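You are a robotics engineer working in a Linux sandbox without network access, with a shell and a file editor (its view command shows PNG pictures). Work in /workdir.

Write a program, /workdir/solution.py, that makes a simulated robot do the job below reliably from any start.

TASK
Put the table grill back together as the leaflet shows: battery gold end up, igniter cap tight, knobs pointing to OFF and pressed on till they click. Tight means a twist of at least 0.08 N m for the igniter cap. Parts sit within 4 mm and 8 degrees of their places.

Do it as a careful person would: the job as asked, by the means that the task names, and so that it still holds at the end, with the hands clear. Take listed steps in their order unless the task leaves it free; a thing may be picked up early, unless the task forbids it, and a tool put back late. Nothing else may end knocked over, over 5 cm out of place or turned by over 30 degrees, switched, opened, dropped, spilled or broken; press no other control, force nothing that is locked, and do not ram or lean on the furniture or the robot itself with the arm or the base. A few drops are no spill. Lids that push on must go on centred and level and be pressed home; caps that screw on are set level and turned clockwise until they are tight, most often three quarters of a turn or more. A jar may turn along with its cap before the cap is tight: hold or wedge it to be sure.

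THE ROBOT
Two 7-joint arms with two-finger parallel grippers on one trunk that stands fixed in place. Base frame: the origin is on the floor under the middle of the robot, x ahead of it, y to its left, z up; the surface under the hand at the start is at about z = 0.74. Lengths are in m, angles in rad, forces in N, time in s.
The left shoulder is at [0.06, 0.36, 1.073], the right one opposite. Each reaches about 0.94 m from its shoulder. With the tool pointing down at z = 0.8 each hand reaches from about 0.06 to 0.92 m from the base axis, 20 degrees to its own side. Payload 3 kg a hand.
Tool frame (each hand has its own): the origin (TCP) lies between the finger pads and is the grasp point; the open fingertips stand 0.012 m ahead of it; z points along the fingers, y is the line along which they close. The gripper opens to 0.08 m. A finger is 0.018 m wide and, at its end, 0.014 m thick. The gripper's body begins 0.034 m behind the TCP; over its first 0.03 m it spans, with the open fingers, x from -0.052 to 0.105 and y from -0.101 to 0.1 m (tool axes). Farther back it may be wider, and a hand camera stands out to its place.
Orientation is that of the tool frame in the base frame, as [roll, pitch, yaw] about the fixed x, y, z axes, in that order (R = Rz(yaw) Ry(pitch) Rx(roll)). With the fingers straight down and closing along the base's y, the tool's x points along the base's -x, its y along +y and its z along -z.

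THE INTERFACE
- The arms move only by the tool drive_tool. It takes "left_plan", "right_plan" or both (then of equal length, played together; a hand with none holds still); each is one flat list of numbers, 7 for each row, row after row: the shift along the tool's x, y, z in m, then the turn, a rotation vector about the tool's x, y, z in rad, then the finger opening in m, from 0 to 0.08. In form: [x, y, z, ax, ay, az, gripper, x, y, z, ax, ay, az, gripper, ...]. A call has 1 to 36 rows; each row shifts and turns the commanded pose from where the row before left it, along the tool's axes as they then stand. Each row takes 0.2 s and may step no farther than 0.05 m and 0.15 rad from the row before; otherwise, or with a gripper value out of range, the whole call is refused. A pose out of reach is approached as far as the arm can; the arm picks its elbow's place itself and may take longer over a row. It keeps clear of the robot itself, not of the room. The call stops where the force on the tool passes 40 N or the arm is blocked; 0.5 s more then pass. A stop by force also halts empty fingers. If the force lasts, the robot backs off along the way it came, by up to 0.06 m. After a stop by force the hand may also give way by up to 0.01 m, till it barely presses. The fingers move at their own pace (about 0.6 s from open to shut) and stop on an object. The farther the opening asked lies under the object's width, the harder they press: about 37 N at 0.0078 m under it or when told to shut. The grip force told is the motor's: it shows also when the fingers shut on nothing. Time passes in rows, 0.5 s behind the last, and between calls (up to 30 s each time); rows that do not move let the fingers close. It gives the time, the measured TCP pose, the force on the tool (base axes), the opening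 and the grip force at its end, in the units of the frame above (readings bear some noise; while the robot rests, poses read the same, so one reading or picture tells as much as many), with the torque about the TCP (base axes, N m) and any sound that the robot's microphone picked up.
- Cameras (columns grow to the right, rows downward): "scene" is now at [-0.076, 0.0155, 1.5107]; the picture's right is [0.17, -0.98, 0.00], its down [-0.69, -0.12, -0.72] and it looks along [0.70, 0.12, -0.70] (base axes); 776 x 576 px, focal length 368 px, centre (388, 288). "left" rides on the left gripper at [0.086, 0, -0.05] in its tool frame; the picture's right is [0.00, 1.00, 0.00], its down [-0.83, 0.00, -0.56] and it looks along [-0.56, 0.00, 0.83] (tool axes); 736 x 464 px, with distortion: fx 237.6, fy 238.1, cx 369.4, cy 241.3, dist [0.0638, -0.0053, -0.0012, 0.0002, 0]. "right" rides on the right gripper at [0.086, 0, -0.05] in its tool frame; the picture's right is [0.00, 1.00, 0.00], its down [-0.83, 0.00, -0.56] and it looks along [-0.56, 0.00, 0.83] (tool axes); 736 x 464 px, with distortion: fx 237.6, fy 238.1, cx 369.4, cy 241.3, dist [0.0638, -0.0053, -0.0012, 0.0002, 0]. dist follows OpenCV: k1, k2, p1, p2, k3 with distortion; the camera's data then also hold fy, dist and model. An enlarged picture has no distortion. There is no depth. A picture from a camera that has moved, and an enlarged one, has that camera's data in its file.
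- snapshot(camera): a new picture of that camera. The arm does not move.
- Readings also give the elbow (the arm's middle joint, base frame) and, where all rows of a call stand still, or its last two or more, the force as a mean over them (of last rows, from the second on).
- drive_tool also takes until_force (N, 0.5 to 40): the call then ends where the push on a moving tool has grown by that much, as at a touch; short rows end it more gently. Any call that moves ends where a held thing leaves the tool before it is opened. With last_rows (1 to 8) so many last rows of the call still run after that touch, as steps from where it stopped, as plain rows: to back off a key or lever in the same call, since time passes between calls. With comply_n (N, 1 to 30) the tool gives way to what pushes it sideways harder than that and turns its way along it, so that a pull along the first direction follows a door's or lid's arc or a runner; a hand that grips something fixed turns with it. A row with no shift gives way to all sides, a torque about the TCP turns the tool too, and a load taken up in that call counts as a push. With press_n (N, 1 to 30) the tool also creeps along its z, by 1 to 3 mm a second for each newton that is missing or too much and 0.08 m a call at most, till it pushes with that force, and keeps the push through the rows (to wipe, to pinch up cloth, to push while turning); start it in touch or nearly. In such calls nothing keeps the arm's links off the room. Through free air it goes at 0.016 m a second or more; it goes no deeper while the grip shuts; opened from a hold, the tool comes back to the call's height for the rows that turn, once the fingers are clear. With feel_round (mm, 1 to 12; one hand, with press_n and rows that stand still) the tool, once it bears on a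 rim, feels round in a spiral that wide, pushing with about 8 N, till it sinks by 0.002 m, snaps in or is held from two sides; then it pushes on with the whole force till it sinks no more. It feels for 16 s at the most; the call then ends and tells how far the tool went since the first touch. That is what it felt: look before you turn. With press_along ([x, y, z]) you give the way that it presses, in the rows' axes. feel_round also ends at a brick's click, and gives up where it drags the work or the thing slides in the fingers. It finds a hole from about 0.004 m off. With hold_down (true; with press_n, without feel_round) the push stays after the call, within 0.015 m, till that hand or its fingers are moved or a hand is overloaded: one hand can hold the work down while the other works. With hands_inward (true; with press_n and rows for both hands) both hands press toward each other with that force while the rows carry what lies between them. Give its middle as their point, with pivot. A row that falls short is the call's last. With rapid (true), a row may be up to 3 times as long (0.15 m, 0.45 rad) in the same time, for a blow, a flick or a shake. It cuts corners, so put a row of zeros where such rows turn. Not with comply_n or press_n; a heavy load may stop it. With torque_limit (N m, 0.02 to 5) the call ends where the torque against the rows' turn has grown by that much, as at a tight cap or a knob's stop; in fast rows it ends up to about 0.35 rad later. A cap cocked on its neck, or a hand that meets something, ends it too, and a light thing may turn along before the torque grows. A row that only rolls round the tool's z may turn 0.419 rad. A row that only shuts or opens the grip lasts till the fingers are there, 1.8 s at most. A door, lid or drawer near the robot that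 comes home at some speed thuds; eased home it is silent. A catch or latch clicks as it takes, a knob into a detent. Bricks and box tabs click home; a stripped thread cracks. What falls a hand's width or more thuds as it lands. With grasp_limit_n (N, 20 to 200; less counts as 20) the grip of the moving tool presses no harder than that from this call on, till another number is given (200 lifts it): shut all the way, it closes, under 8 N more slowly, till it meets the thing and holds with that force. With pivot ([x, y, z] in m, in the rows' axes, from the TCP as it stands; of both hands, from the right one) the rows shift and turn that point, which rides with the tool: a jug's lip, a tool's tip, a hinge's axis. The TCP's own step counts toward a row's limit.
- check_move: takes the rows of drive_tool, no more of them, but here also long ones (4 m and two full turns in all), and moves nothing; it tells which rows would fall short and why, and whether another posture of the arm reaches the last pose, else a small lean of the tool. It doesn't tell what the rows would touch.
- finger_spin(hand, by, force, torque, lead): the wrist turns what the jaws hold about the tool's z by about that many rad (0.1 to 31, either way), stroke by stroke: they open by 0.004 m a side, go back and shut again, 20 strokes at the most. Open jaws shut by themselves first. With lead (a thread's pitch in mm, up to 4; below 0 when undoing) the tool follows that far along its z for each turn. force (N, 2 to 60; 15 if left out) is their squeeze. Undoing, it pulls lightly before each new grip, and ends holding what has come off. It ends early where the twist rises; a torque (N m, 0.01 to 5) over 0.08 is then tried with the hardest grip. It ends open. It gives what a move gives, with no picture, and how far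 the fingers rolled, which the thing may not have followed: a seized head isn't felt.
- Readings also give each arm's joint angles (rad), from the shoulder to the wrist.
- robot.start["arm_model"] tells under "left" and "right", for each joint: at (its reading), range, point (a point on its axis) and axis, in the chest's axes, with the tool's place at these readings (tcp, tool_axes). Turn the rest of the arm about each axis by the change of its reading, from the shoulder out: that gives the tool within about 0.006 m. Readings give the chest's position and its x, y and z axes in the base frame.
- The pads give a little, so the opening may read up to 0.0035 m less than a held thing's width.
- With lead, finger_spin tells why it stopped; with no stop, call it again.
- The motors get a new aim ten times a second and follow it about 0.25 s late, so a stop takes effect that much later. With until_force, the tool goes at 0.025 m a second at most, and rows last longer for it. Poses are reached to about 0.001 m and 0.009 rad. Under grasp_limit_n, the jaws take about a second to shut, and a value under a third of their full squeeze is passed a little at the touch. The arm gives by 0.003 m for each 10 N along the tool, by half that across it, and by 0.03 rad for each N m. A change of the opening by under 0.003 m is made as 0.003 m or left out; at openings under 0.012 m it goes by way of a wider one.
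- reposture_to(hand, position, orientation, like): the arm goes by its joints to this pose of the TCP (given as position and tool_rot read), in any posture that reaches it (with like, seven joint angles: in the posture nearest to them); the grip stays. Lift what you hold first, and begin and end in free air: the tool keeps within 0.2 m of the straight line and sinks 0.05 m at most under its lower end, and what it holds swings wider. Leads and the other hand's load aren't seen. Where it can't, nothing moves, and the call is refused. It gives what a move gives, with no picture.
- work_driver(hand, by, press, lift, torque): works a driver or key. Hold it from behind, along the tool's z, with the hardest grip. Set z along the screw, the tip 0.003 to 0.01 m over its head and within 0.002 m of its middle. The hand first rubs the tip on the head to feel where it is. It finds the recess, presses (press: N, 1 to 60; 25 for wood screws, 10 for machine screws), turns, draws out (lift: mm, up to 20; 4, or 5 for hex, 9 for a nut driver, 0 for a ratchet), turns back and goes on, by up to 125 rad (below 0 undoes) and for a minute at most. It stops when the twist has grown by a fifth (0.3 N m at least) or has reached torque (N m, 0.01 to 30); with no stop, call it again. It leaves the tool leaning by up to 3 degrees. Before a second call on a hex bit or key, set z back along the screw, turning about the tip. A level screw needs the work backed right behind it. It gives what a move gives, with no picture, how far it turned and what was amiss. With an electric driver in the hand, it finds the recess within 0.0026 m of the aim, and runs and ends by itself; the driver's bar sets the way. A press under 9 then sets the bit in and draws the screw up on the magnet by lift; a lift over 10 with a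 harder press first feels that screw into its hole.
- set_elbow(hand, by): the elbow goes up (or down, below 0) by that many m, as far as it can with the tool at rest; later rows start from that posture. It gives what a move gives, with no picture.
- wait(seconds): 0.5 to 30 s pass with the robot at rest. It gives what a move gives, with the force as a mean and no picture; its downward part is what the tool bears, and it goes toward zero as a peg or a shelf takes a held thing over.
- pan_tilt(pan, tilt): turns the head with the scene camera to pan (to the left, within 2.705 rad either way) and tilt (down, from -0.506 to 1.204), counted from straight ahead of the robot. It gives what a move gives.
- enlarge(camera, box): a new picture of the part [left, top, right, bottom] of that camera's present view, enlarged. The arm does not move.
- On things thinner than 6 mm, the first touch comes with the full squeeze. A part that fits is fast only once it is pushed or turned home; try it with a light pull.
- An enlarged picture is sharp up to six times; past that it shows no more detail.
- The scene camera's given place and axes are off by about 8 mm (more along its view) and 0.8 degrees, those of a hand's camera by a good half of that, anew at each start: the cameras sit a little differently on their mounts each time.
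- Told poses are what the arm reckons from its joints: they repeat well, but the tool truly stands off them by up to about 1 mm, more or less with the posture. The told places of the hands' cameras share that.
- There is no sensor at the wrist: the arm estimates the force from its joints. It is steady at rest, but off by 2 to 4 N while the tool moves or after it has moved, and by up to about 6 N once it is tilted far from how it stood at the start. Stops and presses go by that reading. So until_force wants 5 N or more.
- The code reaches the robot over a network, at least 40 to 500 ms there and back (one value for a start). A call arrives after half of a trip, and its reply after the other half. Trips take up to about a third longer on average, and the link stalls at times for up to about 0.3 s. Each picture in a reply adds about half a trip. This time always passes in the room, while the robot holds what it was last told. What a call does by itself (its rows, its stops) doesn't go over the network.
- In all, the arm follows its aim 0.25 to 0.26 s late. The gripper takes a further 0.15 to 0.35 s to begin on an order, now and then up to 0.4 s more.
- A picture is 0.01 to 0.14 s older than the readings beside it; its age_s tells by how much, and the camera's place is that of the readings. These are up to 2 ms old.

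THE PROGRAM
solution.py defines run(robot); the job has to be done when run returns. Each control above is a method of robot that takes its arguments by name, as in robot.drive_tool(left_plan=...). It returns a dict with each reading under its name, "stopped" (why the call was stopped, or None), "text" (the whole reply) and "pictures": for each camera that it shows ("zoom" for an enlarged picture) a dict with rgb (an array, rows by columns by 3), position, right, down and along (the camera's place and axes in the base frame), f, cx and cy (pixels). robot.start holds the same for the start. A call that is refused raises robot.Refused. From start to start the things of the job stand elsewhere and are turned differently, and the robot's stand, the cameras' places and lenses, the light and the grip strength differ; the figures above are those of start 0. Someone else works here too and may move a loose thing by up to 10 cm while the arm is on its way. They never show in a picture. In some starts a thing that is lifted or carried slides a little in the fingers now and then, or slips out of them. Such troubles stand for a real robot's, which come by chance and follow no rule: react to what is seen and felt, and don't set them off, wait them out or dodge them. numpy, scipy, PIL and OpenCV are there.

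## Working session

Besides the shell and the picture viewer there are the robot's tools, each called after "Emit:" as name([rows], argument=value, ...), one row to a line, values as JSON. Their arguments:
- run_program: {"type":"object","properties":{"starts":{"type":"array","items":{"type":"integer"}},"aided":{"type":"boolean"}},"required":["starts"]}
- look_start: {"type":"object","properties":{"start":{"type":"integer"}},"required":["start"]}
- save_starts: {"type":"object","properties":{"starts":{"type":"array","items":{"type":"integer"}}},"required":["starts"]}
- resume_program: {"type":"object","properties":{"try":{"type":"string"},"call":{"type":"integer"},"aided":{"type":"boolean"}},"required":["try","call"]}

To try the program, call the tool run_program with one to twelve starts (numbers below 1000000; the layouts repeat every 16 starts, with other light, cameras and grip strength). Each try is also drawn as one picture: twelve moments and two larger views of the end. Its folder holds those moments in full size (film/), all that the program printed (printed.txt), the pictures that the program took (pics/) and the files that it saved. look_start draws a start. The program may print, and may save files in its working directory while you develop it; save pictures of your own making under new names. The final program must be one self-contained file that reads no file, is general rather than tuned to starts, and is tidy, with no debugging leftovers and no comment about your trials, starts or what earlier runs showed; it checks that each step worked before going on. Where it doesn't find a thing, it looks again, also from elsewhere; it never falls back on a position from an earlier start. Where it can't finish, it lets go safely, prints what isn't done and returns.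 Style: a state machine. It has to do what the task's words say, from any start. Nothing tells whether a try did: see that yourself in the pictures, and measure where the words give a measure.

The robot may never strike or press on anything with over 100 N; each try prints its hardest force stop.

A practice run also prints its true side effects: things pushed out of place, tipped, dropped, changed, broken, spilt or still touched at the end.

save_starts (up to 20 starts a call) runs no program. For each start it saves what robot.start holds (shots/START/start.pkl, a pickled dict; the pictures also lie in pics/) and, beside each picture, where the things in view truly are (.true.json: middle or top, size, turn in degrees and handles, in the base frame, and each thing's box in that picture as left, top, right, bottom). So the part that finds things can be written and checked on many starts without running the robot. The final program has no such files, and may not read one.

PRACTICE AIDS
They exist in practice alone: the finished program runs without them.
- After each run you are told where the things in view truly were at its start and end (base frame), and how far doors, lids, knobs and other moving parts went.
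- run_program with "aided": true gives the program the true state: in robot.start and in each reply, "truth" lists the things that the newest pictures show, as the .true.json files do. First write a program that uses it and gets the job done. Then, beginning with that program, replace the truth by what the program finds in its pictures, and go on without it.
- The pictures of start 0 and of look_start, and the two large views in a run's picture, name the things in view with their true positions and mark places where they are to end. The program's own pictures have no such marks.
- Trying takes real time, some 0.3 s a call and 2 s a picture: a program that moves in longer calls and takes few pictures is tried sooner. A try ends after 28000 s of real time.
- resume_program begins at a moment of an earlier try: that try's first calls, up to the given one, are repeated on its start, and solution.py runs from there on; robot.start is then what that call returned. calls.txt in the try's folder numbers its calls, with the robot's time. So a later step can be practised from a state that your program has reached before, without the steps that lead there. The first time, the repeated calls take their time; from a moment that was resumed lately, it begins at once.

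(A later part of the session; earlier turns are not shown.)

```bash
cd /workdir && cat src/40_planner.py
```

```text
# ---------------------------------------------------------------- reach and room

SIDES = {"left": 1, "right": -1}
FULL_REACH = 0.712  # from the shoulder to the wrist, just short of a straight arm
STEEPEST = 0.55  # the cosine of the most that the fingers lean
HAND_EYE = (0.086, 0, -0.05)  # where the camera rides, in the tool's axes
MARGINS = (2, 4, 7, 12, 25)  # mm of room to the side
CRAMPED = np.array([2.5, 1.0, 0.4, 0.1, 0.0])  # what it costs to have no more than that
ELBOW_ROOM = 0.2  # what lies this near to a part may be in its way
OVER_GRILL = TABLE_Z + 0.105  # clear of it, wherever someone may have pushed it
FARTHEST = 0.885  # from a shoulder to a seat, on the level
DETOUR = 3.0  # what it costs to lay a part down on the way


def shoulder(hand):
    return np.array([0.06, 0.36 * SIDES[hand], 1.073])


def wrist(hand, tools):
    along = tools[:, :3, 2]
    line = tools[:, :3, 3] - 0.207 * along - shoulder(hand)
    return shoulder(hand) + line - 0.088 * unit(line - along * (line * along).sum(1, keepdims=True))


def stretch(hand, tools):
    return np.linalg.norm(wrist(hand, tools) - shoulder(hand), axis=1)


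def headings(hand, tools):
    """Which way the arm points, and how far the hand is turned against it, within the last joint's range."""
    line = tools[:, :3, 3] - shoulder(hand)
    bearing = np.arctan2(line[:, 1], line[:, 0]) - SIDES[hand] * math.pi / 4
    return bearing, wrap(np.arctan2(-tools[:, 0, 1], tools[:, 1, 1]) - bearing)


def reach_cost(hand, tools):
    """How awkward each pose, and the way straight up from it, is for the arm; infinite where it cannot get."""
    length = np.maximum(stretch(hand, tools), stretch(hand, frame([0, 0, 0.07]) @ tools))
    turn = np.abs(headings(hand, tools)[1])
    inline = (unit(wrist(hand, tools) - shoulder(hand)) * tools[:, :3, 2]).sum(1)
    cost = (np.maximum(length - 0.67, 0) / 0.04) ** 2 + 0.05 * turn + 3 * np.maximum(turn - 2.4, 0)
    cost += 8 * np.maximum(inline - 0.55, 0)
    return np.where((length < FULL_REACH) & (turn < 2.74) & (inline < 0.8), cost, np.inf)


class Relief:
    """How high things stand at each millimetre of the table, widened by each of the MARGINS."""

    CORNER, SIZE = np.array([0.3, -0.8]), np.array([1000, 1800])

    def __init__(self, things):
        heights = np.full(self.SIZE.prod(), TABLE_Z, np.float32)
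        for thing in things:
            points, normals, _ = thing.kind.shape.surface(2 * MM)
            points = apply(thing.pose, points[normals @ thing.pose[2, :3] > 0.02])
            np.maximum.at(heights, self.cells(points), np.float32(points[:, 2]))
        layers = [heights.reshape(self.SIZE)]
        for more in np.diff((0,) + MARGINS):
            layers.append(cv2.dilate(layers[-1], np.uint8(np.hypot(*np.ogrid[-more:more + 1, -more:more + 1])
                                                          < more + 0.3)))
        self.heights = cv2.merge(layers[1:]).reshape(-1, len(MARGINS))

    def cells(self, points):
        x, y = (np.clip((points[..., k] - self.CORNER[k]) / MM, 0, self.SIZE[k] - 1).astype(int) for k in (0, 1))
        return x * self.SIZE[1] + y

    def overlap(self, points):
        """How far each set of points would have to rise to be clear, for each margin."""
        return (self.heights[self.cells(points)] - np.float32(points[..., 2:])).max(-2)

    def rise(self, hull, poses):
        """The same for a body at poses that differ only by shifts and by turns about the vertical."""
        points = hull[0][hull[1] @ poses[0, 2, :3] < -0.02]
        return self.overlap(points @ poses[:, :3, :3].transpose(0, 2, 1) + poses[:, None, :3, 3])

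    def hand_rise(self, hand, tools, opening):
        under = np.vstack([circle(radius, -75, count=24) for radius in (20, 45, 70, 95, 120)]) * MM
        return np.maximum(self.rise(hand_hull(round(opening / MM)), tools),
                          self.overlap(wrist(hand, tools)[:, None] + under)[:, 3:4])


def route(hand, start, end, opening, relief, load=None):
    """Poses that lead up, across and down, clear of everything. load is a held shape and its pose in the tool."""
    def numbers(pose):
        _, roll, lean = Rotation.from_matrix(pose[:3, :3] @ FINGERS_DOWN).as_euler("ZXY")
        return np.r_[pose[:3, 3], sum(headings(hand, pose[None]))[0], roll, -lean]

    a, b = numbers(start), numbers(end)
    count = 2 + int(max(np.linalg.norm((b - a)[:3]) / 0.04, np.abs(b - a)[3:].sum() / 0.14))
    for _ in range(3):
        tools = np.array([tool_pose(row[:3], *row[3:]) for row in np.linspace(a, b, count)])
        inward = unit((shoulder(hand) - wrist(hand, tools)) * [1, 1, 0])
        tools[:, :3, 3] += inward * np.maximum(stretch(hand, tools) - FULL_REACH, 0)[:, None]
        cruise = OVER_GRILL + 0.02
        for tool in tools[:, None]:
            rise = relief.hand_rise(hand, tool, opening)[0, -1]
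            if load:
                rise = max(rise, relief.rise(load[0].surface(6 * MM), tool @ load[1])[0, -1])
            cruise = max(cruise, tool[0, 2, 3] + rise + 0.018)
        if cruise < min(a[2], b[2]) + 2 * MM:
            break
        a[2], b[2] = max(a[2], cruise), max(b[2], cruise)
    return [tools[0], *tools, tools[-1], end]


def vantage(relief, point, eyes, favourite):
    """A hand and its pose for a steep look at a point, from another side than the eyes have seen it; or None."""
    height, options = max(point[2] + 0.1, TABLE_Z + 0.17), []
    for heading, lean, slant, more in itertools.product(np.arange(24) * 15 * DEG, (0, 0.2, 0.4), (0.2, 0.4), (0, 0.05)):
        tool = tool_pose([0, 0, height + more], heading, lean=lean)
        eye, ahead = apply(tool, HAND_EYE), np.array([math.cos(heading), math.sin(heading), 0])
        tool = shifted(tool, *(point - eye - ahead * (eye - point)[2] * math.tan(lean + slant))[:2])
        cost = 2 * lean + slant + 20 * more + sum(3 * max(unit((point - old)[:2]) @ ahead[:2], 0) for old in eyes)
        options += [(cost + reach_cost(hand, tool[None])[0] + (hand != favourite), hand, tool) for hand in SIDES]
    for cost, hand, tool in sorted(options, key=lambda option: option[0]):
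        if np.isfinite(cost) and relief.hand_rise(hand, tool[None], 0.04)[0, -1] < -0.02:
            return hand, tool
    return None


# ---------------------------------------------------------------- choosing hands and grips

@dataclass
class Stand:
    """A way for a hand to hold a part that lies at a pose, raised as far as the hand needs."""
    cost: float
    pose: np.ndarray
    rise: float = 0.0
    seat: Seat = None  # if the part is fitted there
    raked: Thing = None  # if the part is a grate that draws this thing along from there,
    pull: np.ndarray = None  # by so much
    turned: Thing = None  # what a tumbled part becomes when it is let go there


@dataclass
class Move:
    thing: Thing
    hand: str
    grip: Grip
    pick: Stand
    place: Stand

    @property
    def cost(self):
        return self.grip.cost + self.pick.cost + self.place.cost


def without(things, *left_out):
    return [thing for thing in things if thing not in left_out]


def on_table(thing):
    return corners_of(thing)[:, 2].min() < TABLE_Z + 0.015


def propped(thing):
    return thing.pose[2, 3] > TABLE_Z + 5 * MM or tilt_of(thing.pose) > 0.03


def overlies(thing, things):
    """Whether a part reaches across one of some things, so that it must lie on it."""
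    points = apply(thing.pose, thing.kind.shape.surface(6 * MM)[0])
    return any(((apply(inv(other.pose), points) - other.kind.shape.middle) ** 2
                < ((other.kind.shape.high - other.kind.shape.low) / 2) ** 2)[:, :2].all(1).mean() > 0.05
               for other in without(things, thing) if other.kind.shape.high[2] < 0.035)


def movable(thing):
    return bool(thing.kind.grips) and thing.kind is not BATTERY and on_table(thing) and thing.tries < 3


def release_opening(grip):
    return max(grip.width + (4 if grip.width > 45 * MM else 6) * MM, 13 * MM)


def rate(relief, hand, grip, poses, opening, drop=0.0):
    """The cost of holding a part at each of the poses, and how far over it the hand has to stop."""
    tools = poses @ grip.pose
    cost, rise = reach_cost(hand, tools), np.zeros(len(poses))
    near = np.flatnonzero(np.isfinite(cost))
    if len(near):
        rises = np.maximum(relief.hand_rise(hand, tools[near], opening), 0)
        costs = np.where(rises <= drop, CRAMPED + rises / (12 * MM), np.inf)
        cost[near] += costs.min(1)
        rise[near] = rises[np.arange(len(near)), costs.argmin(1)]
    return cost, rise


def easiest(relief, choice, poses):
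    """For each of the poses, the least cost of taking a part from there by a choice of grips."""
    return np.min([grip.cost + rate(relief, hand, grip, poses, grip.opening)[0]
                   for hand, grip in itertools.product(SIDES, choice)], axis=0)


def stands(relief, kind, pose, choice, drop=0.0, seat=None):
    """The best Stand for each hand and grip (of a choice) that can take a part from a pose, or put it in a seat there."""
    poses, found = np.array(kind.likes(pose)), {}
    for hand, grip in itertools.product(SIDES, choice):
        if pose[2, :3] @ grip.pose[:3, 2] < (-0.999 if seat and kind is CAP else -STEEPEST):
            cost, rise = rate(relief, hand, grip, poses, release_opening(grip) if seat else grip.opening, drop)
            best = cost.argmin()
            if np.isfinite(cost[best]):
                found[hand, grip] = Stand(cost[best], poses[best], rise[best], seat)
    return found


def spare_depth(thing):
    """By how much the fingers may stay short of their proper depth on a part that lies on or in something."""
    return min(thing.kind.drop, 6 * MM) * propped(thing)


def cheapest(options):
    return min((stand.cost + grip.cost for (_, grip), stand in options.items()), default=np.inf)


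def shortlist(options):
    """The cheapest few of each family of grips."""
    families = {}
    for hand, grip in sorted(options, key=lambda key: key[1].cost + options[key].cost):
        family = hand, *np.rint(grip.pose[:3, 1]), round(2 * grip.pose[2, 0])
        families.setdefault(family, (hand, grip))
    return list(families.values())[:6]


@functools.cache
def sole(kind, spacing):
    """Points all over the oblong that a part takes up on the table."""
    low, high = kind.shape.low / MM, kind.shape.high / MM
    return box(low[0], high[0], low[1], high[1], 1, 2).surface(spacing)


def free_poses(relief, outline, kind, border=0.02):
    """Poses on the table with room all round, and not too near its edge."""
    yaws = np.arange(24 // min(kind.turns, 2)) * math.pi / 12
    low, high = np.maximum(outline.min(0), Relief.CORNER), np.minimum(outline.max(0), [0.95, 1.0])
    places = [place for place in itertools.product(*map(np.arange, low, high, (0.015, 0.02)))
              if within(outline, place) > border + 0.5 * kind.shape.high[:2].max()]
    poses = np.tile([frame([0, 0, TABLE_Z], yaw) for yaw in yaws], (len(places), 1, 1))
    poses[:, :2, 3] = np.repeat(places, len(yaws), axis=0)
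    return poses[relief.rise(sole(kind, 20 * MM), poses)[:, 3] < 0]


def relay_move(relief, outline, thing, picks, places, shunned=()):
    """A move to a spot on the table from which the part can be taken as the places need. Returns it and its cost."""
    if not picks or not places:
        return None, np.inf
    kind, both = thing.kind, (picks, places)
    poses = free_poses(relief, outline, kind)
    for spot in shunned:
        poses = poses[np.linalg.norm((poses - spot)[:, :3, 3], axis=1) > 1.2 * ELBOW_ROOM]
    flips = [frame(yaw=yaw) for yaw in (0, math.pi)[:kind.turns]]
    keys = [list(itertools.product(shortlist(options), flips)) for options in both]

    def costs(how):
        return [np.array([options[hand, grip].cost + grip.cost + how(hand, grip, poses @ flip)
                          for (hand, grip), flip in some]) for options, some in zip(both, keys)]

    rough = sum(cost.min(0) for cost in costs(lambda hand, grip, poses: reach_cost(hand, poses @ grip.pose)))
    rough += np.linalg.norm(poses[:, :3, 3] - thing.pose[:3, 3], axis=1)
    order = np.argsort(rough)[:np.isfinite(rough).sum()]
    candidates, best = poses, (None, np.inf)
    for batch in np.array_split(order, len(order) // 200 + 1):
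        if not len(batch) or rough[batch[0]] > best[1] - 0.5:
            break
        poses = candidates[batch]
        down, up = costs(lambda hand, grip, poses: rate(relief, hand, grip, poses, grip.opening)[0])
        total = down.min(0) + up.min(0) + np.linalg.norm(poses[:, :3, 3] - thing.pose[:3, 3], axis=1)
        spot_number = total.argmin()
        if total[spot_number] < best[1]:
            key, flip = keys[0][down[:, spot_number].argmin()]
            best = Move(thing, *key, picks[key], Stand(0.0, poses[spot_number] @ flip)), total[spot_number]
    return best


def ways_out(relief, outline, thing):
    """Straight tracks along the table to where a part can be gripped, the best for each bearing, with their costs."""
    kind, lengths, found = thing.kind, np.arange(18) * 0.012, []
    easy = sorted(kind.grips, key=lambda grip: grip.cost)[:16]
    for bearing in np.arange(36) * 10 * DEG:
        poses = np.array([shifted(thing.pose, length * math.cos(bearing), length * math.sin(bearing))
                          for length in lengths])
        clear = relief.rise(sole(kind, 5 * MM), poses) < 0
        free = [number == 0 or clear[number, min(number // 2, 2)] and within(outline, pose[:3, 3]) > 0.06
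                for number, pose in enumerate(poses)]
        poses = poses[:(free + [False]).index(False)]
        after = np.min([easiest(relief, easy, poses @ flip) for flip in kind.likes(np.eye(4))], axis=0)
        costs = after[1:] + after[:-1] + 3 * lengths[1:len(poses)]
        if np.isfinite(costs).any():
            found.append((costs.min(), poses[:costs.argmin() + 2]))
    return sorted(found, key=lambda way: way[0])


def touches(relief, thing):
    """The best ways, as hands and grips, to set shut fingertips into a part, or both their pads onto its top."""
    found = []
    for hand, top in itertools.product(SIDES, thing.kind.tops):
        recessed = (top[2] + 2) * MM < thing.kind.shape.high[2]
        top, costs = apply(thing.pose, np.array(top) * MM), {}
        bearing = math.atan2(*(top - shoulder(hand))[1::-1])
        for roll, lean, spin in itertools.product(range(-36, 37, 12), range(0, 37, 6), range(0, 360, 15)):
            tilt = math.hypot(roll, lean)
            tool = tool_pose(top, bearing, roll * DEG, lean * DEG) @ frame([0, 0, -TIP - 0.2 * tilt * MM], spin * DEG)
            if recessed or abs(tool[2, 1]) < 0.18:
                touch = Grip(inv(thing.pose) @ tool, 0.0, 0.0, tilt / 10)
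                costs[touch] = touch.cost + rate(relief, hand, touch, thing.pose[None], 0)[0][0]
        found += [(hand, touch) for touch in sorted(costs, key=costs.get)[:40] if np.isfinite(costs[touch])]
    return found


def slide_move(relief, thing, ways):
    """A slide along one of the ways, under the shut fingertips."""
    moves = []
    for (cost, track), (hand, touch) in itertools.product(ways[:8], touches(relief, thing)):
        lever, ahead = touch.pose[:3, 3] * [1, 1, 0], unit(apply(inv(track[0]), track[-1, :3, 3]))
        swerve = (1.2 * np.linalg.norm(lever) - lever @ ahead) / 0.02
        moves.append(Move(thing, hand, touch, Stand(rate(relief, hand, touch, track, 0)[0].max(), track[0]),
                          Stand(cost + swerve, track[-1])))
    return min((move for move in moves if np.isfinite(move.cost)), key=lambda move: move.cost, default=None)


def strokes(thing, cost, track, slope):
    """Strokes along a track for a grate that slopes down to its end +x, which dips in behind the part."""
    pull, points = (track[-1] - track[0])[:3, 3], corners_of(thing) - [*thing.pose[:2, 3], TABLE_Z]
    back, height = -unit(pull), min(13 * MM, 0.55 * points[:, 2].max())
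    behind = (points @ back + np.maximum((points[:, 2] - height - 3 * MM) / math.tan(slope), 7 * MM)).max() + 7 * MM
    edge = frame([*thing.pose[:2, 3] + behind * back[:2], TABLE_Z + height], math.atan2(back[1], back[0]), slope)
    return [Stand(cost + abs(aside) / 70, edge @ frame([-GRATE_SHAPE.high[0], aside * MM, 0]),
                  raked=thing, pull=pull - 0.01 * back) for aside in range(-28, 29, 7)]


def rake_stands(relief, thing, ways):
    """The best stroke for each hand and grip with which a grate can draw a part along one of the ways."""
    found, shares = {}, np.linspace(0, 1, 6)
    for slope in (20 * DEG, 27 * DEG, 34 * DEG):
        plans = [stroke for cost, track in ways for stroke in strokes(thing, cost, track, slope)]
        poses = np.array([[shifted(plan.pose, *share * plan.pull) for share in shares] for plan in plans])
        room = np.array([np.where(relief.rise(GRATE_SHAPE.surface(6 * MM), path).max(0) < 0, CRAMPED, np.inf).min()
                         + plan.cost for plan, path in zip(plans, poses)])
        clear = np.flatnonzero(np.isfinite(room))
        for hand, grip in itertools.product(SIDES, RAKE_GRIPS if len(clear) else ()):
            flip = frame(yaw=math.pi * (grip.pose[0, 2] < 0))
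            costs = rate(relief, hand, grip, poses[clear].reshape(-1, 4, 4) @ flip, grip.width)[0]
            costs = room[clear] + costs.reshape(len(clear), -1).max(1)
            if costs.min() < (found[hand, grip].cost if (hand, grip) in found else np.inf):
                plan = plans[clear[costs.argmin()]]
                found[hand, grip] = replace(plan, cost=costs.min(), pose=plan.pose @ flip)
    return found


def tipping_grips(kind):
    """The grips by which a tumbled part can be turned, on a bare table."""
    return [grip for grip in kind.grips
            if all(tool[2, 2] < -STEEPEST and apply(tool, hand_hull(round(grip.opening / MM))[0])[:, 2].min() > 0
                   for tool in (grip.pose, kind.tipping @ grip.pose))]


def turning_stands(relief, outline, thing):
    """For each hand and grip, the best spot to set a tumbled part down, turned onto its next side."""
    kind, found = thing.kind, {}
    spots = np.random.default_rng(0).permutation(free_poses(relief, outline, kind.then, 0.07))[:600]
    onward = tipping_grips(kind.then) if kind.then.then else sorted(kind.then.grips, key=lambda grip: grip.cost)[:4]
    after = easiest(relief, onward, spots) + np.linalg.norm((spots - thing.pose)[:, :3, 3], axis=1)
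    for hand, grip in itertools.product(SIDES, tipping_grips(kind)):
        costs = after + rate(relief, hand, grip, spots @ kind.tipping, grip.opening)[0]
        if np.isfinite(costs).any():
            spot = spots[costs.argmin()]
            found[hand, grip] = Stand(costs.min(), spot @ kind.tipping, turned=Thing(kind.then, spot))
    return found


def make_room(things, kept, spots, outline):
    """A move that takes the part nearest to some spots (poses) away from them. The kept parts stay."""
    def nearness(other):
        return min(np.linalg.norm((other.pose - spot)[:3, 3]) for spot in spots)

    for other in sorted(filter(movable, without(things, *kept)), key=nearness):
        if nearness(other) < ELBOW_ROOM:
            relief = Relief(without(things, other))
            picks = stands(relief, other.kind, other.pose, other.kind.grips)
            if move := relay_move(relief, outline, other, picks, picks, spots)[0]:
                return move
    return None


def bring(things, loose, outline, places):
    """A move that takes one of some loose parts, all alike, to its place, or else makes that possible."""
    if not loose or not places:
        return None
    kind, reliefs = loose[0].kind, {thing: Relief(without(things, thing)) for thing in loose}
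    choice = list(dict.fromkeys(kind.grips + [grip for _, grip in places]))
    picks = {thing: stands(reliefs[thing], kind, thing.pose, choice, spare_depth(thing))
             or stands(reliefs[thing], kind, thing.pose, kind.makeshifts, spare_depth(thing)) for thing in loose}
    direct = min((Move(thing, *key, pick, places[key]) for thing in loose for key, pick in picks[thing].items()
                  if key in places), key=lambda move: move.cost, default=None)
    if direct and direct.cost < cheapest(places) + DETOUR:
        return direct
    at_hand = sorted(filter(picks.get, loose), key=lambda thing: cheapest(picks[thing]))
    for thing in at_hand:
        relay, cost = relay_move(reliefs[thing], outline, thing, picks[thing], places)
        if direct or relay:
            return direct if direct and direct.cost < cost + DETOUR / 2 else relay
    for thing in at_hand:
        wish = relay_move(Relief(without(things, *filter(movable, things))), outline, thing, picks[thing], places)[0]
        if move := wish and make_room(things, [thing], [wish.place.pose], outline):
            return move
    for thing in sorted(filter(on_table, without(loose, *at_hand)), key=lambda thing: thing.pose[0, 3]):
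        ways = ways_out(reliefs[thing], outline, thing)
        rakes = [other for other in things if other.kind is GRATE and kind is not GRATE and on_table(other)]
        if move := ways and (slide_move(reliefs[thing], thing, ways)
                             or bring(things, rakes, outline, rake_stands(reliefs[thing], thing, ways))):
            return move
    return None


def next_move(things, loose, outline, goals):
    """A move that brings a loose part nearer to the hardest of the seats (goals maps them to poses), or rights it."""
    kind, relief = loose[0].kind, Relief(without(things, *loose))
    options = [stands(relief, kind, goal, kind.grips, kind.drop, seat) for seat, goal in goals.items()]
    places = (turning_stands(relief, outline, *loose) if kind.then else
              max(filter(None, options), key=cheapest, default=None))
    return places and (bring(things, loose, outline, places)
                       or make_room(things, loose, [thing.pose for thing in loose], outline))
```

```bash
cd /workdir && cat src/50_robot.py src/60_job.py | head -420
```

```text
# ---------------------------------------------------------------- the robot

PLAIN_POSTURE = [-0.8, 0.2, 0.0, 1.7, 0.0, 1.25, -0.8]  # of a parked arm, elbow up


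class Trouble(Exception):
    """A step has not gone as it should."""


class Link:
    """The robot's controls, and its newest readings."""

    def __init__(self, robot):
        self.robot, self.readings = robot, robot.start

    def call(self, control, **arguments):
        try:
            reply = getattr(self.robot, control)(**arguments)
        except self.robot.Refused as refusal:
            raise Trouble(f"{control} was refused: {refusal}") from None
        if "left_position" in reply:
            self.readings = reply
        return reply


class Camera:
    """mount is the step from where the robot says that the camera is to where it truly is."""

    def __init__(self, link, name, carrier=frame):
        self.link, self.name, self.carrier, self.mount = link, name, carrier, np.eye(4)
        self.lens = link.robot.start["pictures"][name]
        self.bracket = inv(carrier()) @ camera_pose(self.lens)

    def look(self, points, margin=0.0):
        """An enlarged picture of some points, with a margin (m) round them."""
        size = np.array(np.shape(self.lens["rgb"])[1::-1])
        local = apply(inv(self.carrier() @ self.bracket @ self.mount), points)
        rays = np.vstack([(local[:, :2] + shift) / np.maximum(local[:, 2:], 0.02) for shift in (margin, -margin)])
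        spread = 1 + self.lens.get("dist", [0])[0] * (rays ** 2).sum(1, keepdims=True)
        pixels = np.clip(self.lens["f"] * rays * spread + [self.lens["cx"], self.lens["cy"]], 0, size)
        half = size / 2 * max(*np.ptp(pixels, axis=0) / size, 0.2)
        middle = np.clip((pixels.min(0) + pixels.max(0)) / 2, half, size - half)
        reply = self.link.call("enlarge", camera=self.name, box=[round(v) for v in (*middle - half, *middle + half)])
        return View(reply["pictures"]["zoom"], self.mount)


class Hand:
    """drift is the step from where the robot says that the tool is to where its camera last showed it to be."""

    def __init__(self, link, name):
        self.link, self.name, self.opening, self.drift = link, name, 0.08, np.zeros(3)
        self.camera = Camera(link, name, lambda: self.pose)
        self.home = tool_pose([0.5, 0.8 * SIDES[name], 1.12])

    def reading(self, what):
        return self.link.readings[f"{self.name}_{what}"]

    @property
    def pose(self):
        return frame(self.reading("position") + self.drift, *self.reading("tool_rot")[::-1])

    @property
    def width(self):
        return self.reading("gripper_width")

    @property
    def holds(self):
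        return self.opening == 0 and self.width > 1.5 * MM

    @property
    def twisted(self):
        return abs(self.reading("joint angles")[2]) > 1.3

    @property
    def body(self):
        return hand_shape(round(self.width / MM)), self.pose

    def look(self, points, margin=0.0):
        self.link.call("wait", seconds=0.5)
        view = self.camera.look(points, margin)
        view.hand, view.pose, view.blockers = self, shifted(view.pose, *self.drift), [self.body]
        return view

    def correct(self, view, error):
        """Notes that the hand, and so its newest view, truly stand off by so much."""
        self.drift = self.drift + error
        view.pose, view.blockers = shifted(view.pose, *error), [self.body]

    def raise_elbow(self):
        """Keeps the elbow from sagging sideways, off the table and where the arm knows its pose best."""
        axis = unit(wrist(self.name, self.pose[None])[0] - shoulder(self.name))
        swing = np.cross(axis, self.reading("elbow") - shoulder(self.name))
        sag = np.linalg.norm(swing) - swing @ unit(np.cross(axis, [0, 0, 1]))
        if sag > 0.3 * np.linalg.norm(swing):
            self.link.call("set_elbow", hand=self.name, by=float(sag))

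    def drive(self, rows, **options):
        """Plays rows, in as many calls as they need. Returns whether they ran to their end."""
        for first in range(0, len(rows), 36):
            plan = {f"{self.name}_plan": [float(value) for row in rows[first:first + 36] for value in row]}
            if self.link.call("drive_tool", **plan, **options)["stopped"]:
                return False
        return True

    def move(self, *poses, step=0.04, turn=0.14, opening=None, **options):
        """Goes straight from pose to pose. A new opening holds from the first of them on."""
        here, rows = self.pose, []
        for pose in poses:
            twist = twist_of(inv(here) @ pose)
            count = max(1, math.ceil(max(np.divide(apart(here, pose), (step, turn)))))
            rows += [[*twist_of(inv(nudge(twist * k / count)) @ nudge(twist * (k + 1) / count)), self.opening]
                     for k in range(count)]
            here, self.opening = pose, self.opening if opening is None else opening
        return self.drive(rows, **options)

    def stay(self, rows=1, **options):
        return self.drive([[0] * 6 + [self.opening]] * rows, **options)

    def set_jaws(self, opening, **options):
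        self.opening = min(opening, 0.08)
        self.stay(**options)

    def pressing(self, force):
        return {"press_n": force, "press_along": [float(value) for value in -self.pose[2, :3]]}

    def press(self, force, **options):
        """Pushes straight down. Returns whether that made something click."""
        self.stay(10, **self.pressing(force), **options)
        return any(sound in self.link.readings["text"].partition("heard:")[2] for sound in ("snap", "click"))

    def lift(self, height, step=0.015):
        return self.move(shifted(self.pose, z=height), step=step)

    def sink(self, target, *stages):
        """Comes down to a pose by way of some heights above it, but stops at a touch. Returns whether it is down."""
        ahead = [shifted(target, z=max(self.pose[2, 3] - target[2, 3], stages[0]))]
        for height in stages:
            if not self.move(*ahead, shifted(target, z=height), step=(5 if ahead else 2) * MM, until_force=8):
                break
            ahead = []
        return self.pose[2, 3] < target[2, 3] + stages[-1] + 2.5 * MM

    def park(self, relief):
        """Goes out of the scene camera's view, and back into the arm's plain posture."""
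        if apart(self.pose, self.home)[0] > 0.03:
            self.travel(self.home, relief)
        self.drift = np.zeros(3)
        if abs(self.reading("joint angles")[2]) > 0.35 and apart(self.pose, self.home)[0] < 0.03:
            self.link.call("reposture_to", hand=self.name, position=self.home[:3, 3].tolist(),
                           orientation=[math.pi, 0.0, math.pi], like=PLAIN_POSTURE)

    def travel(self, target, relief, opening=None, load=None):
        """Goes to a pose through free air. Returns whether it got there."""
        if not load:
            self.raise_elbow()
        poses = route(self.name, self.pose, target, max(self.width, opening or 0), relief, load)
        self.move(*poses, opening=opening)
        distance, angle = apart(self.pose, target)
        return distance < 0.012 and angle < 0.05


# ---------------------------------------------------------------- what is known of the table

WORKTOP = [[x, y, z] for x, z in ((0.5, TABLE_Z), (1.15, 1.05)) for y in (-0.6, 0.85)]
UNITS = np.array([0.5 * MM] * 3 + [0.002] * 3)


class Bench:
    """The grill, its seats, and all things as they were last seen."""

    def __init__(self):
        self.grill, self.seats = Thing(GRILL, np.eye(4)), leaflet_seats()
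        self.things, self.outline = [self.grill], None
        self.lost = []  # things that were not where they should have been

    def fitted(self):
        return [self.grill] + [seat.thing for seat in self.seats if seat.thing]

    def loose(self):
        return [thing for thing in self.things if thing not in self.fitted()]

    def strays(self):
        """Loose parts that lie in or on the grill."""
        return [thing for thing in self.loose()
                if not on_table(thing) and np.abs((inv(self.grill.pose) @ thing.pose)[:2, 3]).max() < 0.125]

    def missing(self):
        kinds = [GRILL, LEAFLET, HOLDER] + [seat.kind for seat in self.seats]
        for thing in self.things:
            kinds.remove(thing.kind.part)
        return kinds

    def goal(self, seat, near=None):
        """A seat's pose; of those that are as good, the one nearest to a given pose."""
        base = seat.within.thing if seat.within else self.grill
        pose = (base.pose if base else self.goal(seat.within)) @ seat.pose
        return pose if near is None else min(seat.kind.likes(pose), key=lambda like: apart(like, near)[1])

    def out_of_reach(self):
        """By how much the farthest empty seat lies too far from both shoulders."""
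        return max(min(math.dist(self.goal(seat)[:2, 3], shoulder(hand)[:2]) for hand in SIDES)
                   for seat in self.seats if not seat.thing) - FARTHEST

    def forget(self, thing):
        self.things, self.lost = without(self.things, thing), [thing] + self.lost

    def last_places(self):
        """Where parts such as the missing ones were lost."""
        return [thing.pose[:2, 3] for thing in self.lost if thing.kind.part in self.missing()][:2]

    def haunts(self):
        """Where to look for the missing parts: where they were lost, then all over the table."""
        last = self.last_places()
        grid = [place for place in itertools.product((0.6, 0.77, 0.94), np.arange(-0.7, 1, 0.18))
                if within(self.outline, place) > -0.02 and math.dist(place, self.grill.pose[:2, 3]) > 0.08]
        return last + sorted(grid, key=lambda place: math.dist(place, last[0]) if last else 0)

    def candidates(self, kind):
        """Groups of loose things of which one has to be moved next, the most pressing group first."""
        parts = [thing for thing in self.loose() if thing.kind.part is kind]
        tumbled_ones = [[thing] for lying in TUMBLED for thing in parts if thing.kind is lying]
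        return list(filter(None, [self.strays()[:1]] if self.strays() else
                           [[thing for thing in parts if thing.kind is kind], *tumbled_ones]))

    def match(self, views, thing, spans, slack=np.zeros(6), pivot=None, guess=None):
        guess = thing.pose if guess is None else guess
        return fit(views, thing.kind.shape, guess, spans, slack, bodies(without(self.things, thing)), pivot)

    def follow(self, view, thing, shift, turn, least=0.6, anchor=False):
        """Finds a thing that can only have slid and turned on what it rests on. Returns whether it was found.

        An anchor tells where the hand truly is: a part tells its height, the grill all of its place.
        """
        turn *= thing.kind.turns <= 4
        askew = 0.1 * (thing in self.loose() and (propped(thing) or overlies(thing, self.loose())))
        pose, support = self.match([view], thing, [shift, shift, 0.012 if askew else 0.003 * anchor, 0, 0, turn],
                                   [0, 0, MM + 0.05 * askew, askew, askew, 0])
        if support < least or hole_vote(view, thing.kind, pose, bodies(without(self.things, thing))) < -0.6:
            return False
        error = (thing.pose - pose)[:3, 3] * (1 if anchor and thing is self.grill else np.array([0, 0, not askew]))
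        if anchor:
            view.hand.correct(view, error)
        change = shifted(pose, *error) @ inv(thing.pose)
        for rider in self.fitted() if thing is self.grill else [thing]:
            rider.pose = change @ rider.pose
        return True

    def refresh(self, view, things):
        """Corrects the poses of those of the things that a close view shows."""
        for thing in things:
            if thing.kind is not LEAFLET and view.inside(view.project(corners_of(thing))).all():
                self.follow(view, thing, 0.009, 0.08)

    def anchor(self, view):
        """Finds the grill in a hand's view. Returns whether it is still about where it was."""
        return any(self.follow(view, self.grill, shift, 3 * shift, least, anchor=True)
                   for shift, least in ((0.004, 0.62), (0.012, 0.5)))

    def locate(self, views, thing, near):
        """Finds a part that lies in the grill near a pose, perhaps askew. Returns the share of its edges found."""
        turns, slack = thing.kind.turns <= 4, [0, 0, 0, 0.04, 0.04, 0]
        fits = [self.match(views, thing, [0.004, 0.004, MM, 0, 0, 0.1 * turns], np.multiply(slack, 0.3), guess=near)]
        for shift, tilt, turn in ((0.008, 0, 0.15), (0.012, 0.3, 0.3)):
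            if likeliest(fits)[1] < 0.85:
                fits.append(self.match(views, thing, [shift] * 3 + [tilt, tilt, turn * turns], slack, guess=near))
        thing.pose, support = likeliest(fits)
        return support

    def is_home(self, thing, seat):
        goal, shape = self.goal(seat, thing.pose), thing.kind.shape
        aside = np.linalg.norm((apply(thing.pose, shape.middle) - apply(goal, shape.middle))[:2])
        proud = np.abs(corners_of(thing) - apply(goal, shape.corners))[:, 2].max()
        turned = apart(thing.pose, goal)[1] if thing.kind.turns <= 4 else tilt_of(thing.pose)
        LOG.append(f"aside {aside / MM:.1f} proud {proud / MM:.1f} turned {turned / DEG:.1f}")  #DEV
        return aside < 3.2 * MM and proud < 2.5 * MM and turned < 6 * DEG


def align_mount(hand, grill, pads, sightings):
    """Finds the camera's mount and the grill's pose that explain how the pads and the grill were seen."""
    def poses(values):
        return nudge(values[:6]), grill.pose @ frame(values[6:9], values[9])

    def misses(values):
        (mount, pose), lift = poses(values), frame([0, 0, 0.07])
        return np.concatenate([twist_of(inv(pose @ lift) @ told @ mount @ seen @ lift) / UNITS
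                               for told, seen in sightings] + [(pads[0] @ mount @ pads[1])[:3, 3] / (0.2 * MM)])

    guess = np.r_[twist_of(hand.camera.mount), np.zeros(4)]
    hand.camera.mount, grill.pose = poses(least_squares(misses, guess, loss="soft_l1").x)


# ---------------------------------------------------------------- the job

CAP_TORQUE = 0.2  # N m; tight is 0.08


class Assembly:
    """A state machine: each state does one step, checks it, and returns the next state or raises Trouble."""

    def __init__(self, robot):
        self.link, self.bench = Link(robot), Bench()
        self.scene = Camera(self.link, "scene")
        self.hands = {name: Hand(self.link, name) for name in SIDES}
        self.uncalibrated = [*self.hands.values(), self.scene]
        self.hand = self.hands["left"]  # the one at work
        self.move = self.thing = self.seat = None
        self.held = None  # the pose of the part in the tool's axes
        self.views = []  # of the part since it was let go
        self.unreviewed = []  # seats filled in the present step of the leaflet
        self.haunts, self.searches = [], []  # where a search has still to look, and its views so far
        self.stale = False  # whether the table has to be surveyed again
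        self.patience, self.moves_left, self.bumps = 25, 90, 0
        self.deadline = time.process_time() + 1800

    def run(self):
        state = self.find_grill
        while state and self.patience > -4:
            try:
                state = state()
            except Trouble as trouble:
                print(f"{state.__name__}: {trouble}")
                state, self.patience = self.recover, self.patience - 1
        undone = [seat.kind.name for seat in self.bench.seats if not seat.thing]
        print(f"Not fitted: {', '.join(undone)}." if undone else "The grill is put together.")

    # ---- states that find the things

    def find_grill(self):
        self.park(*self.hands.values())
        found = spot(self.chart_table(), [GRILL], [], (0.02, 0.015, 0.02))
        if not found:
            raise Trouble("the grill is not in sight")
        self.bench.grill.pose = found[0].pose
        return self.calibrate_hand

    def calibrate_hand(self):
        """Finds how a hand's camera is mounted, from its pads and from several views of the grill."""
        hand, grill, pads, sightings = self.uncalibrated[0], self.bench.grill, None, []
        if hand is self.scene:
            return self.calibrate_scene
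        side, place = SIDES[hand.name], grill.pose[:3, 3] + [-0.07, 0, 0.18]
        line = (place - shoulder(hand.name)) * [1, 1, 0]
        place -= unit(line) * max(np.linalg.norm(line) - 0.76, 0)
        for heading, lean in ((0.7, 0), (-0.2, 0.35), (-1.3, 0)):
            self.go(hand, tool_pose(place, side * heading, lean=lean), 0.02)
            if not pads:
                shape, tool = hand.body
                view = hand.look(apply(tool, shape.points), 0.02)
                seen, support = fit([view], shape, tool, [0.018] * 3 + [0] * 3, [0] * 3 + [0.015] * 3, pivot=tool)
                if support < 0.6:
                    continue
                pads = inv(tool) @ view.told, inv(view.pose) @ seen
                hand.camera.mount = inv(pads[1] @ pads[0])
            view, seen = hand.look(corners_of(grill), 0.02), grill.pose
            for reach in (0.012 if sightings else 0.05, 0.004):
                seen, support = fit([view], GRILL_SHAPE, seen, [reach, reach, 0.008, 0, 0, 0.06],
                                    [0, 0, 0, 0.03, 0.03, 0])
            if support > 0.6:
                sightings.append((view.told, inv(view.pose) @ seen))
                align_mount(hand, grill, pads, sightings)
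        if len(sightings) < 2:
            raise Trouble(f"the {hand.name} camera does not show the fingers and the grill")
        self.uncalibrated.remove(hand)
        return self.calibrate_hand

    def calibrate_scene(self):
        self.park(*self.hands.values())
        view = self.scene.look(corners_of(self.bench.grill), 0.04)
        seen, support = fit([view], GRILL_SHAPE, self.bench.grill.pose, [0.045, 0.045, 0.04, 0, 0, 0.05],
                            [0, 0, 0, 0.02, 0.02, 0])
        if support < 0.65:
            raise Trouble("the scene camera does not show the grill where the hands saw it")
        self.scene.mount = inv(view.told) @ self.bench.grill.pose @ inv(seen) @ view.pose
        self.uncalibrated.remove(self.scene)
        return self.survey

    def survey(self):
        """Finds all things on the table anew, with the arms out of the way."""
        bench, self.stale = self.bench, False
        self.park(*self.hands.values())
        if not bench.follow(self.scene.look(corners_of(bench.grill), 0.1), bench.grill, 0.11, 0.3):
            raise Trouble("the grill is not in sight")
        bench.things = bench.fitted() + [thing for thing in bench.loose() if thing.kind.then or propped(thing)]
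        bench.things += spot(self.chart_table(), [LEAFLET], bench.things, (0.02, 0.02, 0))
        low, high = bench.outline[:, 1].min() + 0.2, bench.outline[:, 1].max() - 0.2
        for y in np.linspace(low, high, math.ceil((high - low) / 0.28) + 1):
            view = self.scene.look([[0.5, y, TABLE_Z], [1.02, y, TABLE_Z + 0.04],
                                    [0.75, y - 0.24, TABLE_Z], [0.75, y + 0.24, TABLE_Z]])
            bench.things += spot(Chart(view, bench.outline), bench.missing(), bench.things)
        self.haunts = bench.haunts()
        return self.search

    def search(self):
        """Looks from close by for parts that are still missing, whichever way up they lie."""
        bench, wanted = self.bench, [kind for kind in self.bench.missing() if kind.grips]
        if self.stale and not self.haunts:
            return self.survey
        if not wanted or not self.haunts:
            self.patience -= 4 * bool(wanted)
            return self.choose
        point = np.array([*self.haunts.pop(0), TABLE_Z])
        if self.look_down_on(point, self.searches[-2:]):
            view = self.hand.look([point], 0.15)
            self.searches.append(view)
            bench.refresh(view, bench.loose())
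            found = spot(Chart(view, bench.outline), wanted, bench.things, (0.008, 0.008, 0.002))
            bench.things += found
            bench.refresh(view, found)
        return self.search

    # ---- states that move a part

    def choose(self):
        bench = self.bench
        empty = [seat for seat in bench.seats if not seat.thing]
        kind = empty[0].kind if empty else None
        self.moves_left, self.bumps = self.moves_left - 1, 0
        if self.moves_left < 0 or self.patience <= 0 or time.process_time() > self.deadline:
```

```bash
cd /workdir && cat src/50_robot.py src/60_job.py | tail -n +421
```

```text
            return self.finish
        if any(seat.kind is not kind for seat in self.unreviewed):
            return self.review
        if not empty:
            return self.finish
        if self.stale:
            return self.survey
        if bench.out_of_reach() > 0:
            return self.pull_grill
        if not bench.candidates(kind):
            raise Trouble(f"no {kind.name} is in sight")
        for loose in bench.candidates(kind):
            goals = {seat: bench.goal(seat) for seat in empty if seat.kind is kind is loose[0].kind}
            if move := next_move(bench.things, loose, bench.outline, goals):
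                self.move, self.hand, self.thing, self.seat = move, self.hands[move.hand], move.thing, move.place.seat
                self.thing.pose, self.thing.tries = move.pick.pose, self.thing.tries + 1
                return self.approach
        self.patience -= 4
        raise Trouble(f"there is no way to move the {loose[0].kind.name}")

    def pull_grill(self):
        """Draws the grill by the neck of its igniter just far enough for the hands to get at all its seats."""
        bench, grill = self.bench, self.bench.grill
        picks = stands(Relief(bench.things), GRILL, grill.pose, GRILL.makeshifts)
        if not picks:
            raise Trouble("the grill is out of reach")
        name, grip = shortlist(picks)[0]
        hand = self.hand = self.hands[name]
        self.go(hand, shifted(grill.pose @ grip.pose, z=0.065), grip.opening)
        if not bench.anchor(hand.look(corners_of(grill))) or not hand.sink(grill.pose @ grip.pose, 0.02, 0):
            raise Trouble("the grill is no longer where it was")
        hand.set_jaws(0, grasp_limit_n=200)
        hand.move(shifted(hand.pose, *-(1.1 * bench.out_of_reach() + 0.008) * grill.pose[:3, 0]), step=4 * MM)
        hand.set_jaws(grip.opening)
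        hand.lift(0.08)
        return self.survey

    def approach(self):
        """Goes over the part and looks where exactly it and its neighbours lie."""
        bench, hand, thing, move = self.bench, self.hand, self.thing, self.move
        self.go(hand, shifted(thing.pose @ move.grip.pose, z=0.065), move.grip.opening)
        view = hand.look(corners_of(thing), 0.05)
        if not bench.follow(view, thing, 0.016, 0.1, 0.6 if on_table(thing) else 0.4, anchor=True):
            bench.forget(thing)
            raise Trouble(f"the {thing.kind.name} is no longer where it was")
        bench.refresh(view, without(bench.loose(), thing))
        cost, rise = rate(Relief(without(bench.things, thing)), hand.name, move.grip, thing.pose[None],
                          move.grip.opening, spare_depth(thing))
        move.pick = Stand(cost[0], thing.pose, rise[0])
        if np.isinf(move.pick.cost):
            return self.choose
        return self.grasp if move.grip.width else self.slide

    def slide(self):
        """Draws the part along the table under the shut fingertips."""
        hand, thing, move = self.hand, self.thing, self.move
        tool = thing.pose @ move.grip.pose
        hand.sink(tool, 0.025 if thing.kind is CUP else 3 * MM, -2 * MM)
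        if hand.pose[2, 3] > tool[2, 3] + 0.025:
            raise Trouble(f"something is in the way over the {thing.kind.name}")
        hand.press(8)
        start, way = hand.pose, (move.place.pose - thing.pose)[:2, 3]
        for share in np.linspace(0, 1, 2 + int(np.linalg.norm(way) / 0.06))[1:]:
            if (sunk := (start - hand.pose)[2, 3]) < 0.012:  # else the fingertips have slipped off
                hand.move(shifted(start, *share * way, -sunk), step=0.008, **hand.pressing(8))
        thing.pose = shifted(thing.pose, *(hand.pose - start)[:2, 3])
        hand.lift(0.065)
        return self.check_spot

    def grasp(self):
        hand, thing, grip = self.hand, self.thing, self.move.grip
        tool = shifted(thing.pose @ grip.pose, z=self.move.pick.rise)
        if not hand.sink(tool, 0.02, 0):
            raise Trouble(f"something is in the way beside the {thing.kind.name}")
        hand.set_jaws(0, grasp_limit_n=20 if thing.kind is CUP else 200)
        least = 0 if grip in thing.kind.makeshifts else grip.width - 4.5 * MM
        if not hand.holds or not least < hand.width < grip.width + 2.5 * MM:
            hand.set_jaws(grip.opening)
            raise Trouble(f"the {thing.kind.name} is not between the fingers")
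        self.held = inv(tool) @ thing.pose
        if not hand.lift(0.04, 0.01):
            raise Trouble(f"the {thing.kind.name} has not come along")
        return self.carry

    def carry(self):
        """Takes the part over its place and looks how it sits in the fingers."""
        bench, hand, thing, place = self.bench, self.hand, self.thing, self.move.place
        relief, tool = Relief(without(bench.things, thing)), place.pose @ inv(self.held)
        rise = max(relief.hand_rise(hand.name, tool[None], hand.width)[0, 3] + 0.005, thing.kind.entry + 0.025,
                   relief.rise(thing.kind.shape.surface(6 * MM), place.pose[None])[0, 3] + 0.012)
        if place.seat:
            rise = max(rise, OVER_GRILL - place.pose[2, 3])
        if not hand.travel(shifted(tool, z=rise), relief, load=(thing.kind.shape, self.held)) or not hand.holds:
            raise Trouble(f"the {thing.kind.name} has not arrived")
        thing.pose = hand.pose @ self.held
        if self.move.grip in thing.kind.makeshifts:
            return self.lay_down
        view, fits = hand.look(corners_of(thing), 0.03), []
        for slid, shift, turn in ((0, 0.008, 0.15), (0, 0.018, 0.6), (-0.03, 0.015, 0.1), (0.03, 0.015, 0.1)):
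            if not fits or likeliest(fits)[1] < 0.8:
                fits.append(bench.match([view], thing, [shift, 0, shift, 0.03, turn, 0], [0, MM, 0, 0, 0, 0.02],
                                        hand.pose, thing.pose @ frame([slid, 0, 0])))
        pose, support = likeliest(fits)
        if support > (0.6 if thing.kind is GRATE else 0.68):
            thing.pose, self.held = pose, inv(hand.pose) @ pose
            return self.aim if place.seat else self.rake if place.raked else self.lay_down
        if place.seat or place.raked:
            raise Trouble(f"the {thing.kind.name} has slipped in the fingers")
        return self.lay_down

    def rake(self):
        """Dips the grate in behind a part that the fingers cannot get at, draws it out, and takes the grate back."""
        hand, stroke = self.hand, self.move.place
        self.move, self.stale = replace(self.move, place=self.move.pick), True
        if not hand.sink(stroke.pose @ inv(self.held), 0.02, 0):
            raise Trouble(f"something is in the way behind the {stroke.raked.kind.name}")
        start = hand.pose
        hand.move(shifted(start, *stroke.pull), step=5 * MM, until_force=10)
        stroke.raked.pose = shifted(stroke.raked.pose, *(hand.pose - start)[:2, 3])
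        hand.move(shifted(hand.pose, *-6 * MM * unit(stroke.pull)))
        return self.carry

    def lay_down(self):
        """Lays the part on the table, from where it will be taken another way."""
        hand, thing, move = self.hand, self.thing, self.move
        tool = move.place.pose @ inv(self.held)
        hand.sink(tool, 0.02, 0.5 * MM)
        if hand.holds and hand.pose[2, 3] > tool[2, 3] + 11 * MM and self.bumped():
            raise Trouble(f"something is in the way under the {thing.kind.name}")
        self.let_go(move.grip.opening)
        if move.place.turned:
            thing.kind, thing.pose = move.place.turned.kind, move.place.turned.pose
        return self.check_spot

    def aim(self):
        """Looks where exactly the seat is, and whether the hand has room there as it holds the part now."""
        bench, hand, thing, move, seat = self.bench, self.hand, self.thing, self.move, self.seat
        view = hand.look([move.place.pose[:3, 3]], 0.13)
        if not bench.anchor(view):
            raise Trouble("the grill is no longer where it was")
        if seat.within:
            bench.follow(view, seat.within.thing, 0.002, 0.01)
        goal, grip = bench.goal(seat, thing.pose), replace(move.grip, pose=inv(self.held))
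        cost, rise = rate(Relief(without(bench.things, thing)), hand.name, grip, goal[None], release_opening(grip),
                          thing.kind.drop)
        distance, angle = apart(grip.pose, move.grip.pose)
        if np.isinf(cost[0]) and (distance > 3 * MM or angle > 0.04):
            raise Trouble(f"the {thing.kind.name} cannot be put in as it is held now")
        move.place = Stand(cost[0], goal, rise[0] if np.isfinite(cost[0]) else move.place.rise, seat)
        return {CAP: self.set_cap_on, KNOB: self.press_knob_on}.get(thing.kind, self.put_in)

    def put_in(self):
        """Lowers the part until it is in its seat, or so deep in its guides that it will drop in."""
        hand, place, entry = self.hand, self.move.place, self.thing.kind.entry
        tool, rise = place.pose @ inv(self.held), place.rise + 0.5 * MM
        deep_enough = tool[2, 3] + max(rise + 2.5 * MM, entry - 18 * MM)
        hand.sink(tool, max(entry, rise) + 0.008, rise)
        if hand.holds and hand.pose[2, 3] > deep_enough:
            if self.bumps == 0 and self.bumped():
                return self.carry
            hand.press(8, feel_round=3)
        if hand.holds and hand.pose[2, 3] > deep_enough:
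            if self.bumped():
                return self.carry
            if self.thing.kind is BATTERY:
                raise Trouble("the battery does not go in")
        self.let_go(release_opening(self.move.grip))
        return self.check_seat

    def press_knob_on(self):
        hand, tool = self.hand, self.move.place.pose @ inv(self.held)
        hand.sink(tool, 0.02, 0.012)
        clicked = hand.press(8)
        if not clicked and hand.pose[2, 3] > tool[2, 3] + 5 * MM:
            clicked = hand.press(12, feel_round=3)
        clicked = clicked or hand.press(18) or hand.press(30)
        if clicked or not hand.move(shifted(hand.pose, z=0.04), step=0.003, until_force=8):
            self.let_go(release_opening(self.move.grip))
            return self.check_seat
        if self.bumped():
            return self.carry
        raise Trouble("the knob does not click")

    def set_cap_on(self):
        hand, tool = self.hand, self.move.place.pose @ inv(self.held)
        hand.sink(tool, 0.028, 0.013)
        hand.press(6)
        if not hand.holds:
            raise Trouble("the cap has slipped out of the fingers")
        if hand.pose[2, 3] > tool[2, 3] + 9 * MM:
            if self.bumped():
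                return self.carry
            raise Trouble("the cap does not go onto its neck")
        hand.set_jaws(release_opening(self.move.grip))
        self.held, self.thing.pose, self.views = None, self.move.place.pose, []
        return self.screw_cap_down

    def screw_cap_down(self):
        """Turns the cap in strokes that keep the fingers off the firebox, until it resists twice running."""
        hand, stalls = self.hand, 0
        start = tool_pose(self.thing.pose[:3, 3] + [0, 0, 0.028], yaw_of(self.bench.grill.pose) + 0.7)
        for _ in range(30):
            hand.move(start)
            reply = self.link.call("finger_spin", hand=hand.name, by=1.6, force=30, torque=CAP_TORQUE, lead=2)
            stalls = stalls + 1 if "twist" in (reply["stopped"] or "") else 0
            if stalls == 2:
                hand.move(start)
                hand.lift(0.06)
                return self.check_seat
        raise Trouble("the cap does not get tight")

    # ---- states that check

    def check_spot(self):
        """Looks how the part has come to lie on the table."""
        bench, thing = self.bench, self.thing
        view = self.hand.look(corners_of(thing), 0.04)
        if not bench.follow(view, thing, 0.008, 0.1, 0.8) and not bench.follow(view, thing, 0.025, 0.9):
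            bench.forget(thing)
            raise Trouble(f"the {thing.kind.name} is not where it was let go")
        return self.choose

    def check_seat(self):
        """Looks how the part lies in its seat; in doubt, from more sides. Only then does it count as fitted."""
        bench, thing, seat = self.bench, self.thing, self.seat
        goal = bench.goal(seat, thing.pose)
        view = self.hand.look(apply(goal, thing.kind.shape.corners), 0.06)
        bench.anchor(view)
        self.views.append(view)
        support = bench.locate(self.views, thing, goal)
        faint = thing.kind in (CUP, BURNER, GRATE) and len(self.views) > 1  # steel on steel
        if bench.is_home(thing, seat) and support > (0.45 if faint else 0.7 - 0.03 * len(self.views)):
            seat.thing = thing
            self.unreviewed.append(seat)
            return self.choose
        if len(self.views) < 3:
            return self.change_view
        if support < (0.45 if faint else 0.6):
            bench.forget(thing)
            raise Trouble(f"the {thing.kind.name} is not where it was let go")
        print(f"The {thing.kind.name} is not in its seat yet.")
        return self.choose

    def change_view(self):
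        self.look_down_on(apply(self.thing.pose, self.thing.kind.shape.middle), self.views)
        return self.check_seat

    def review(self):
        """Before the next step of the leaflet, looks whether the parts of this one have stayed in their seats."""
        bench, seats, self.unreviewed = self.bench, self.unreviewed[:-1], []
        if seats:
            points = np.vstack([corners_of(seat.thing) for seat in seats])
            self.look_down_on(points.mean(0))
            view = self.hand.look(points, 0.06)
            bench.anchor(view)
        while seats:
            seat = seats.pop()
            thing, seat.thing = seat.thing, None
            if bench.locate([view], thing, thing.pose) < 0.5 or not bench.is_home(thing, seat):
                self.thing, self.seat, self.views, self.unreviewed = thing, seat, [view], seats
                return self.change_view
            seat.thing = thing
        return self.choose

    # ---- states that get out of trouble, and the end

    def recover(self):
        """Has a part that is still held laid down on the table; then everything is looked at again."""
        bench, hand, thing, move = self.bench, self.hand, self.thing, self.move
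        self.link.call("wait", seconds=1)
        self.stale = True
        if move:
            move.grip.cost += 0.3  # so that the next attempt differs
        if self.held is not None and hand.holds:
            hand.lift(0.06)
            hold = {(hand.name, move.grip): move.pick} if thing.kind is not BATTERY else None
            relay = relay_move(Relief(without(bench.things, thing)), bench.outline, thing, hold, hold,
                               [] if move.place.seat else [move.place.pose])[0]
            self.move = relay or replace(move, place=move.pick)
            return self.carry
        if self.held is not None:
            bench.forget(thing)
            self.held = None
        self.haunts = bench.last_places()[:1]
        return self.finish if self.patience <= 0 else self.find_grill if self.uncalibrated else self.search

    def finish(self):
        self.park(*self.hands.values())

    # ---- helpers

    def chart_table(self):
        view = self.scene.look(WORKTOP)
        if (outline := table_outline(view)) is None:
            raise Trouble("the table is not in sight")
        self.bench.outline = outline
        return Chart(view, outline, 1)

    def bumped(self):
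        """Counts a touch that came too early. Returns whether to try once more."""
        self.bumps += 1
        return self.bumps < 3

    def let_go(self, opening):
        self.hand.set_jaws(opening)
        self.held, self.thing.pose, self.views = None, self.move.place.pose, []
        self.hand.lift(0.065)

    def look_down_on(self, point, earlier=()):
        """Brings a hand's camera over a point, on another side than in the earlier views. Returns whether it can."""
        found = vantage(Relief(self.bench.things), point, [view.pose[:3, 3] for view in earlier], self.hand.name)
        if found:
            self.hand = self.hands[found[0]]
            self.go(self.hand, found[1])
        return bool(found)

    def go(self, hand, target, opening=None):
        self.park(*(other for other in self.hands.values() if other is not hand or hand.twisted))
        if not hand.travel(target, Relief(self.bench.things), opening):
            raise Trouble(f"the {hand.name} hand has not got where it should")

    def park(self, *hands):
        for hand in hands:
            hand.park(Relief(self.bench.things))


def run(robot):
    Assembly(robot).run()
```

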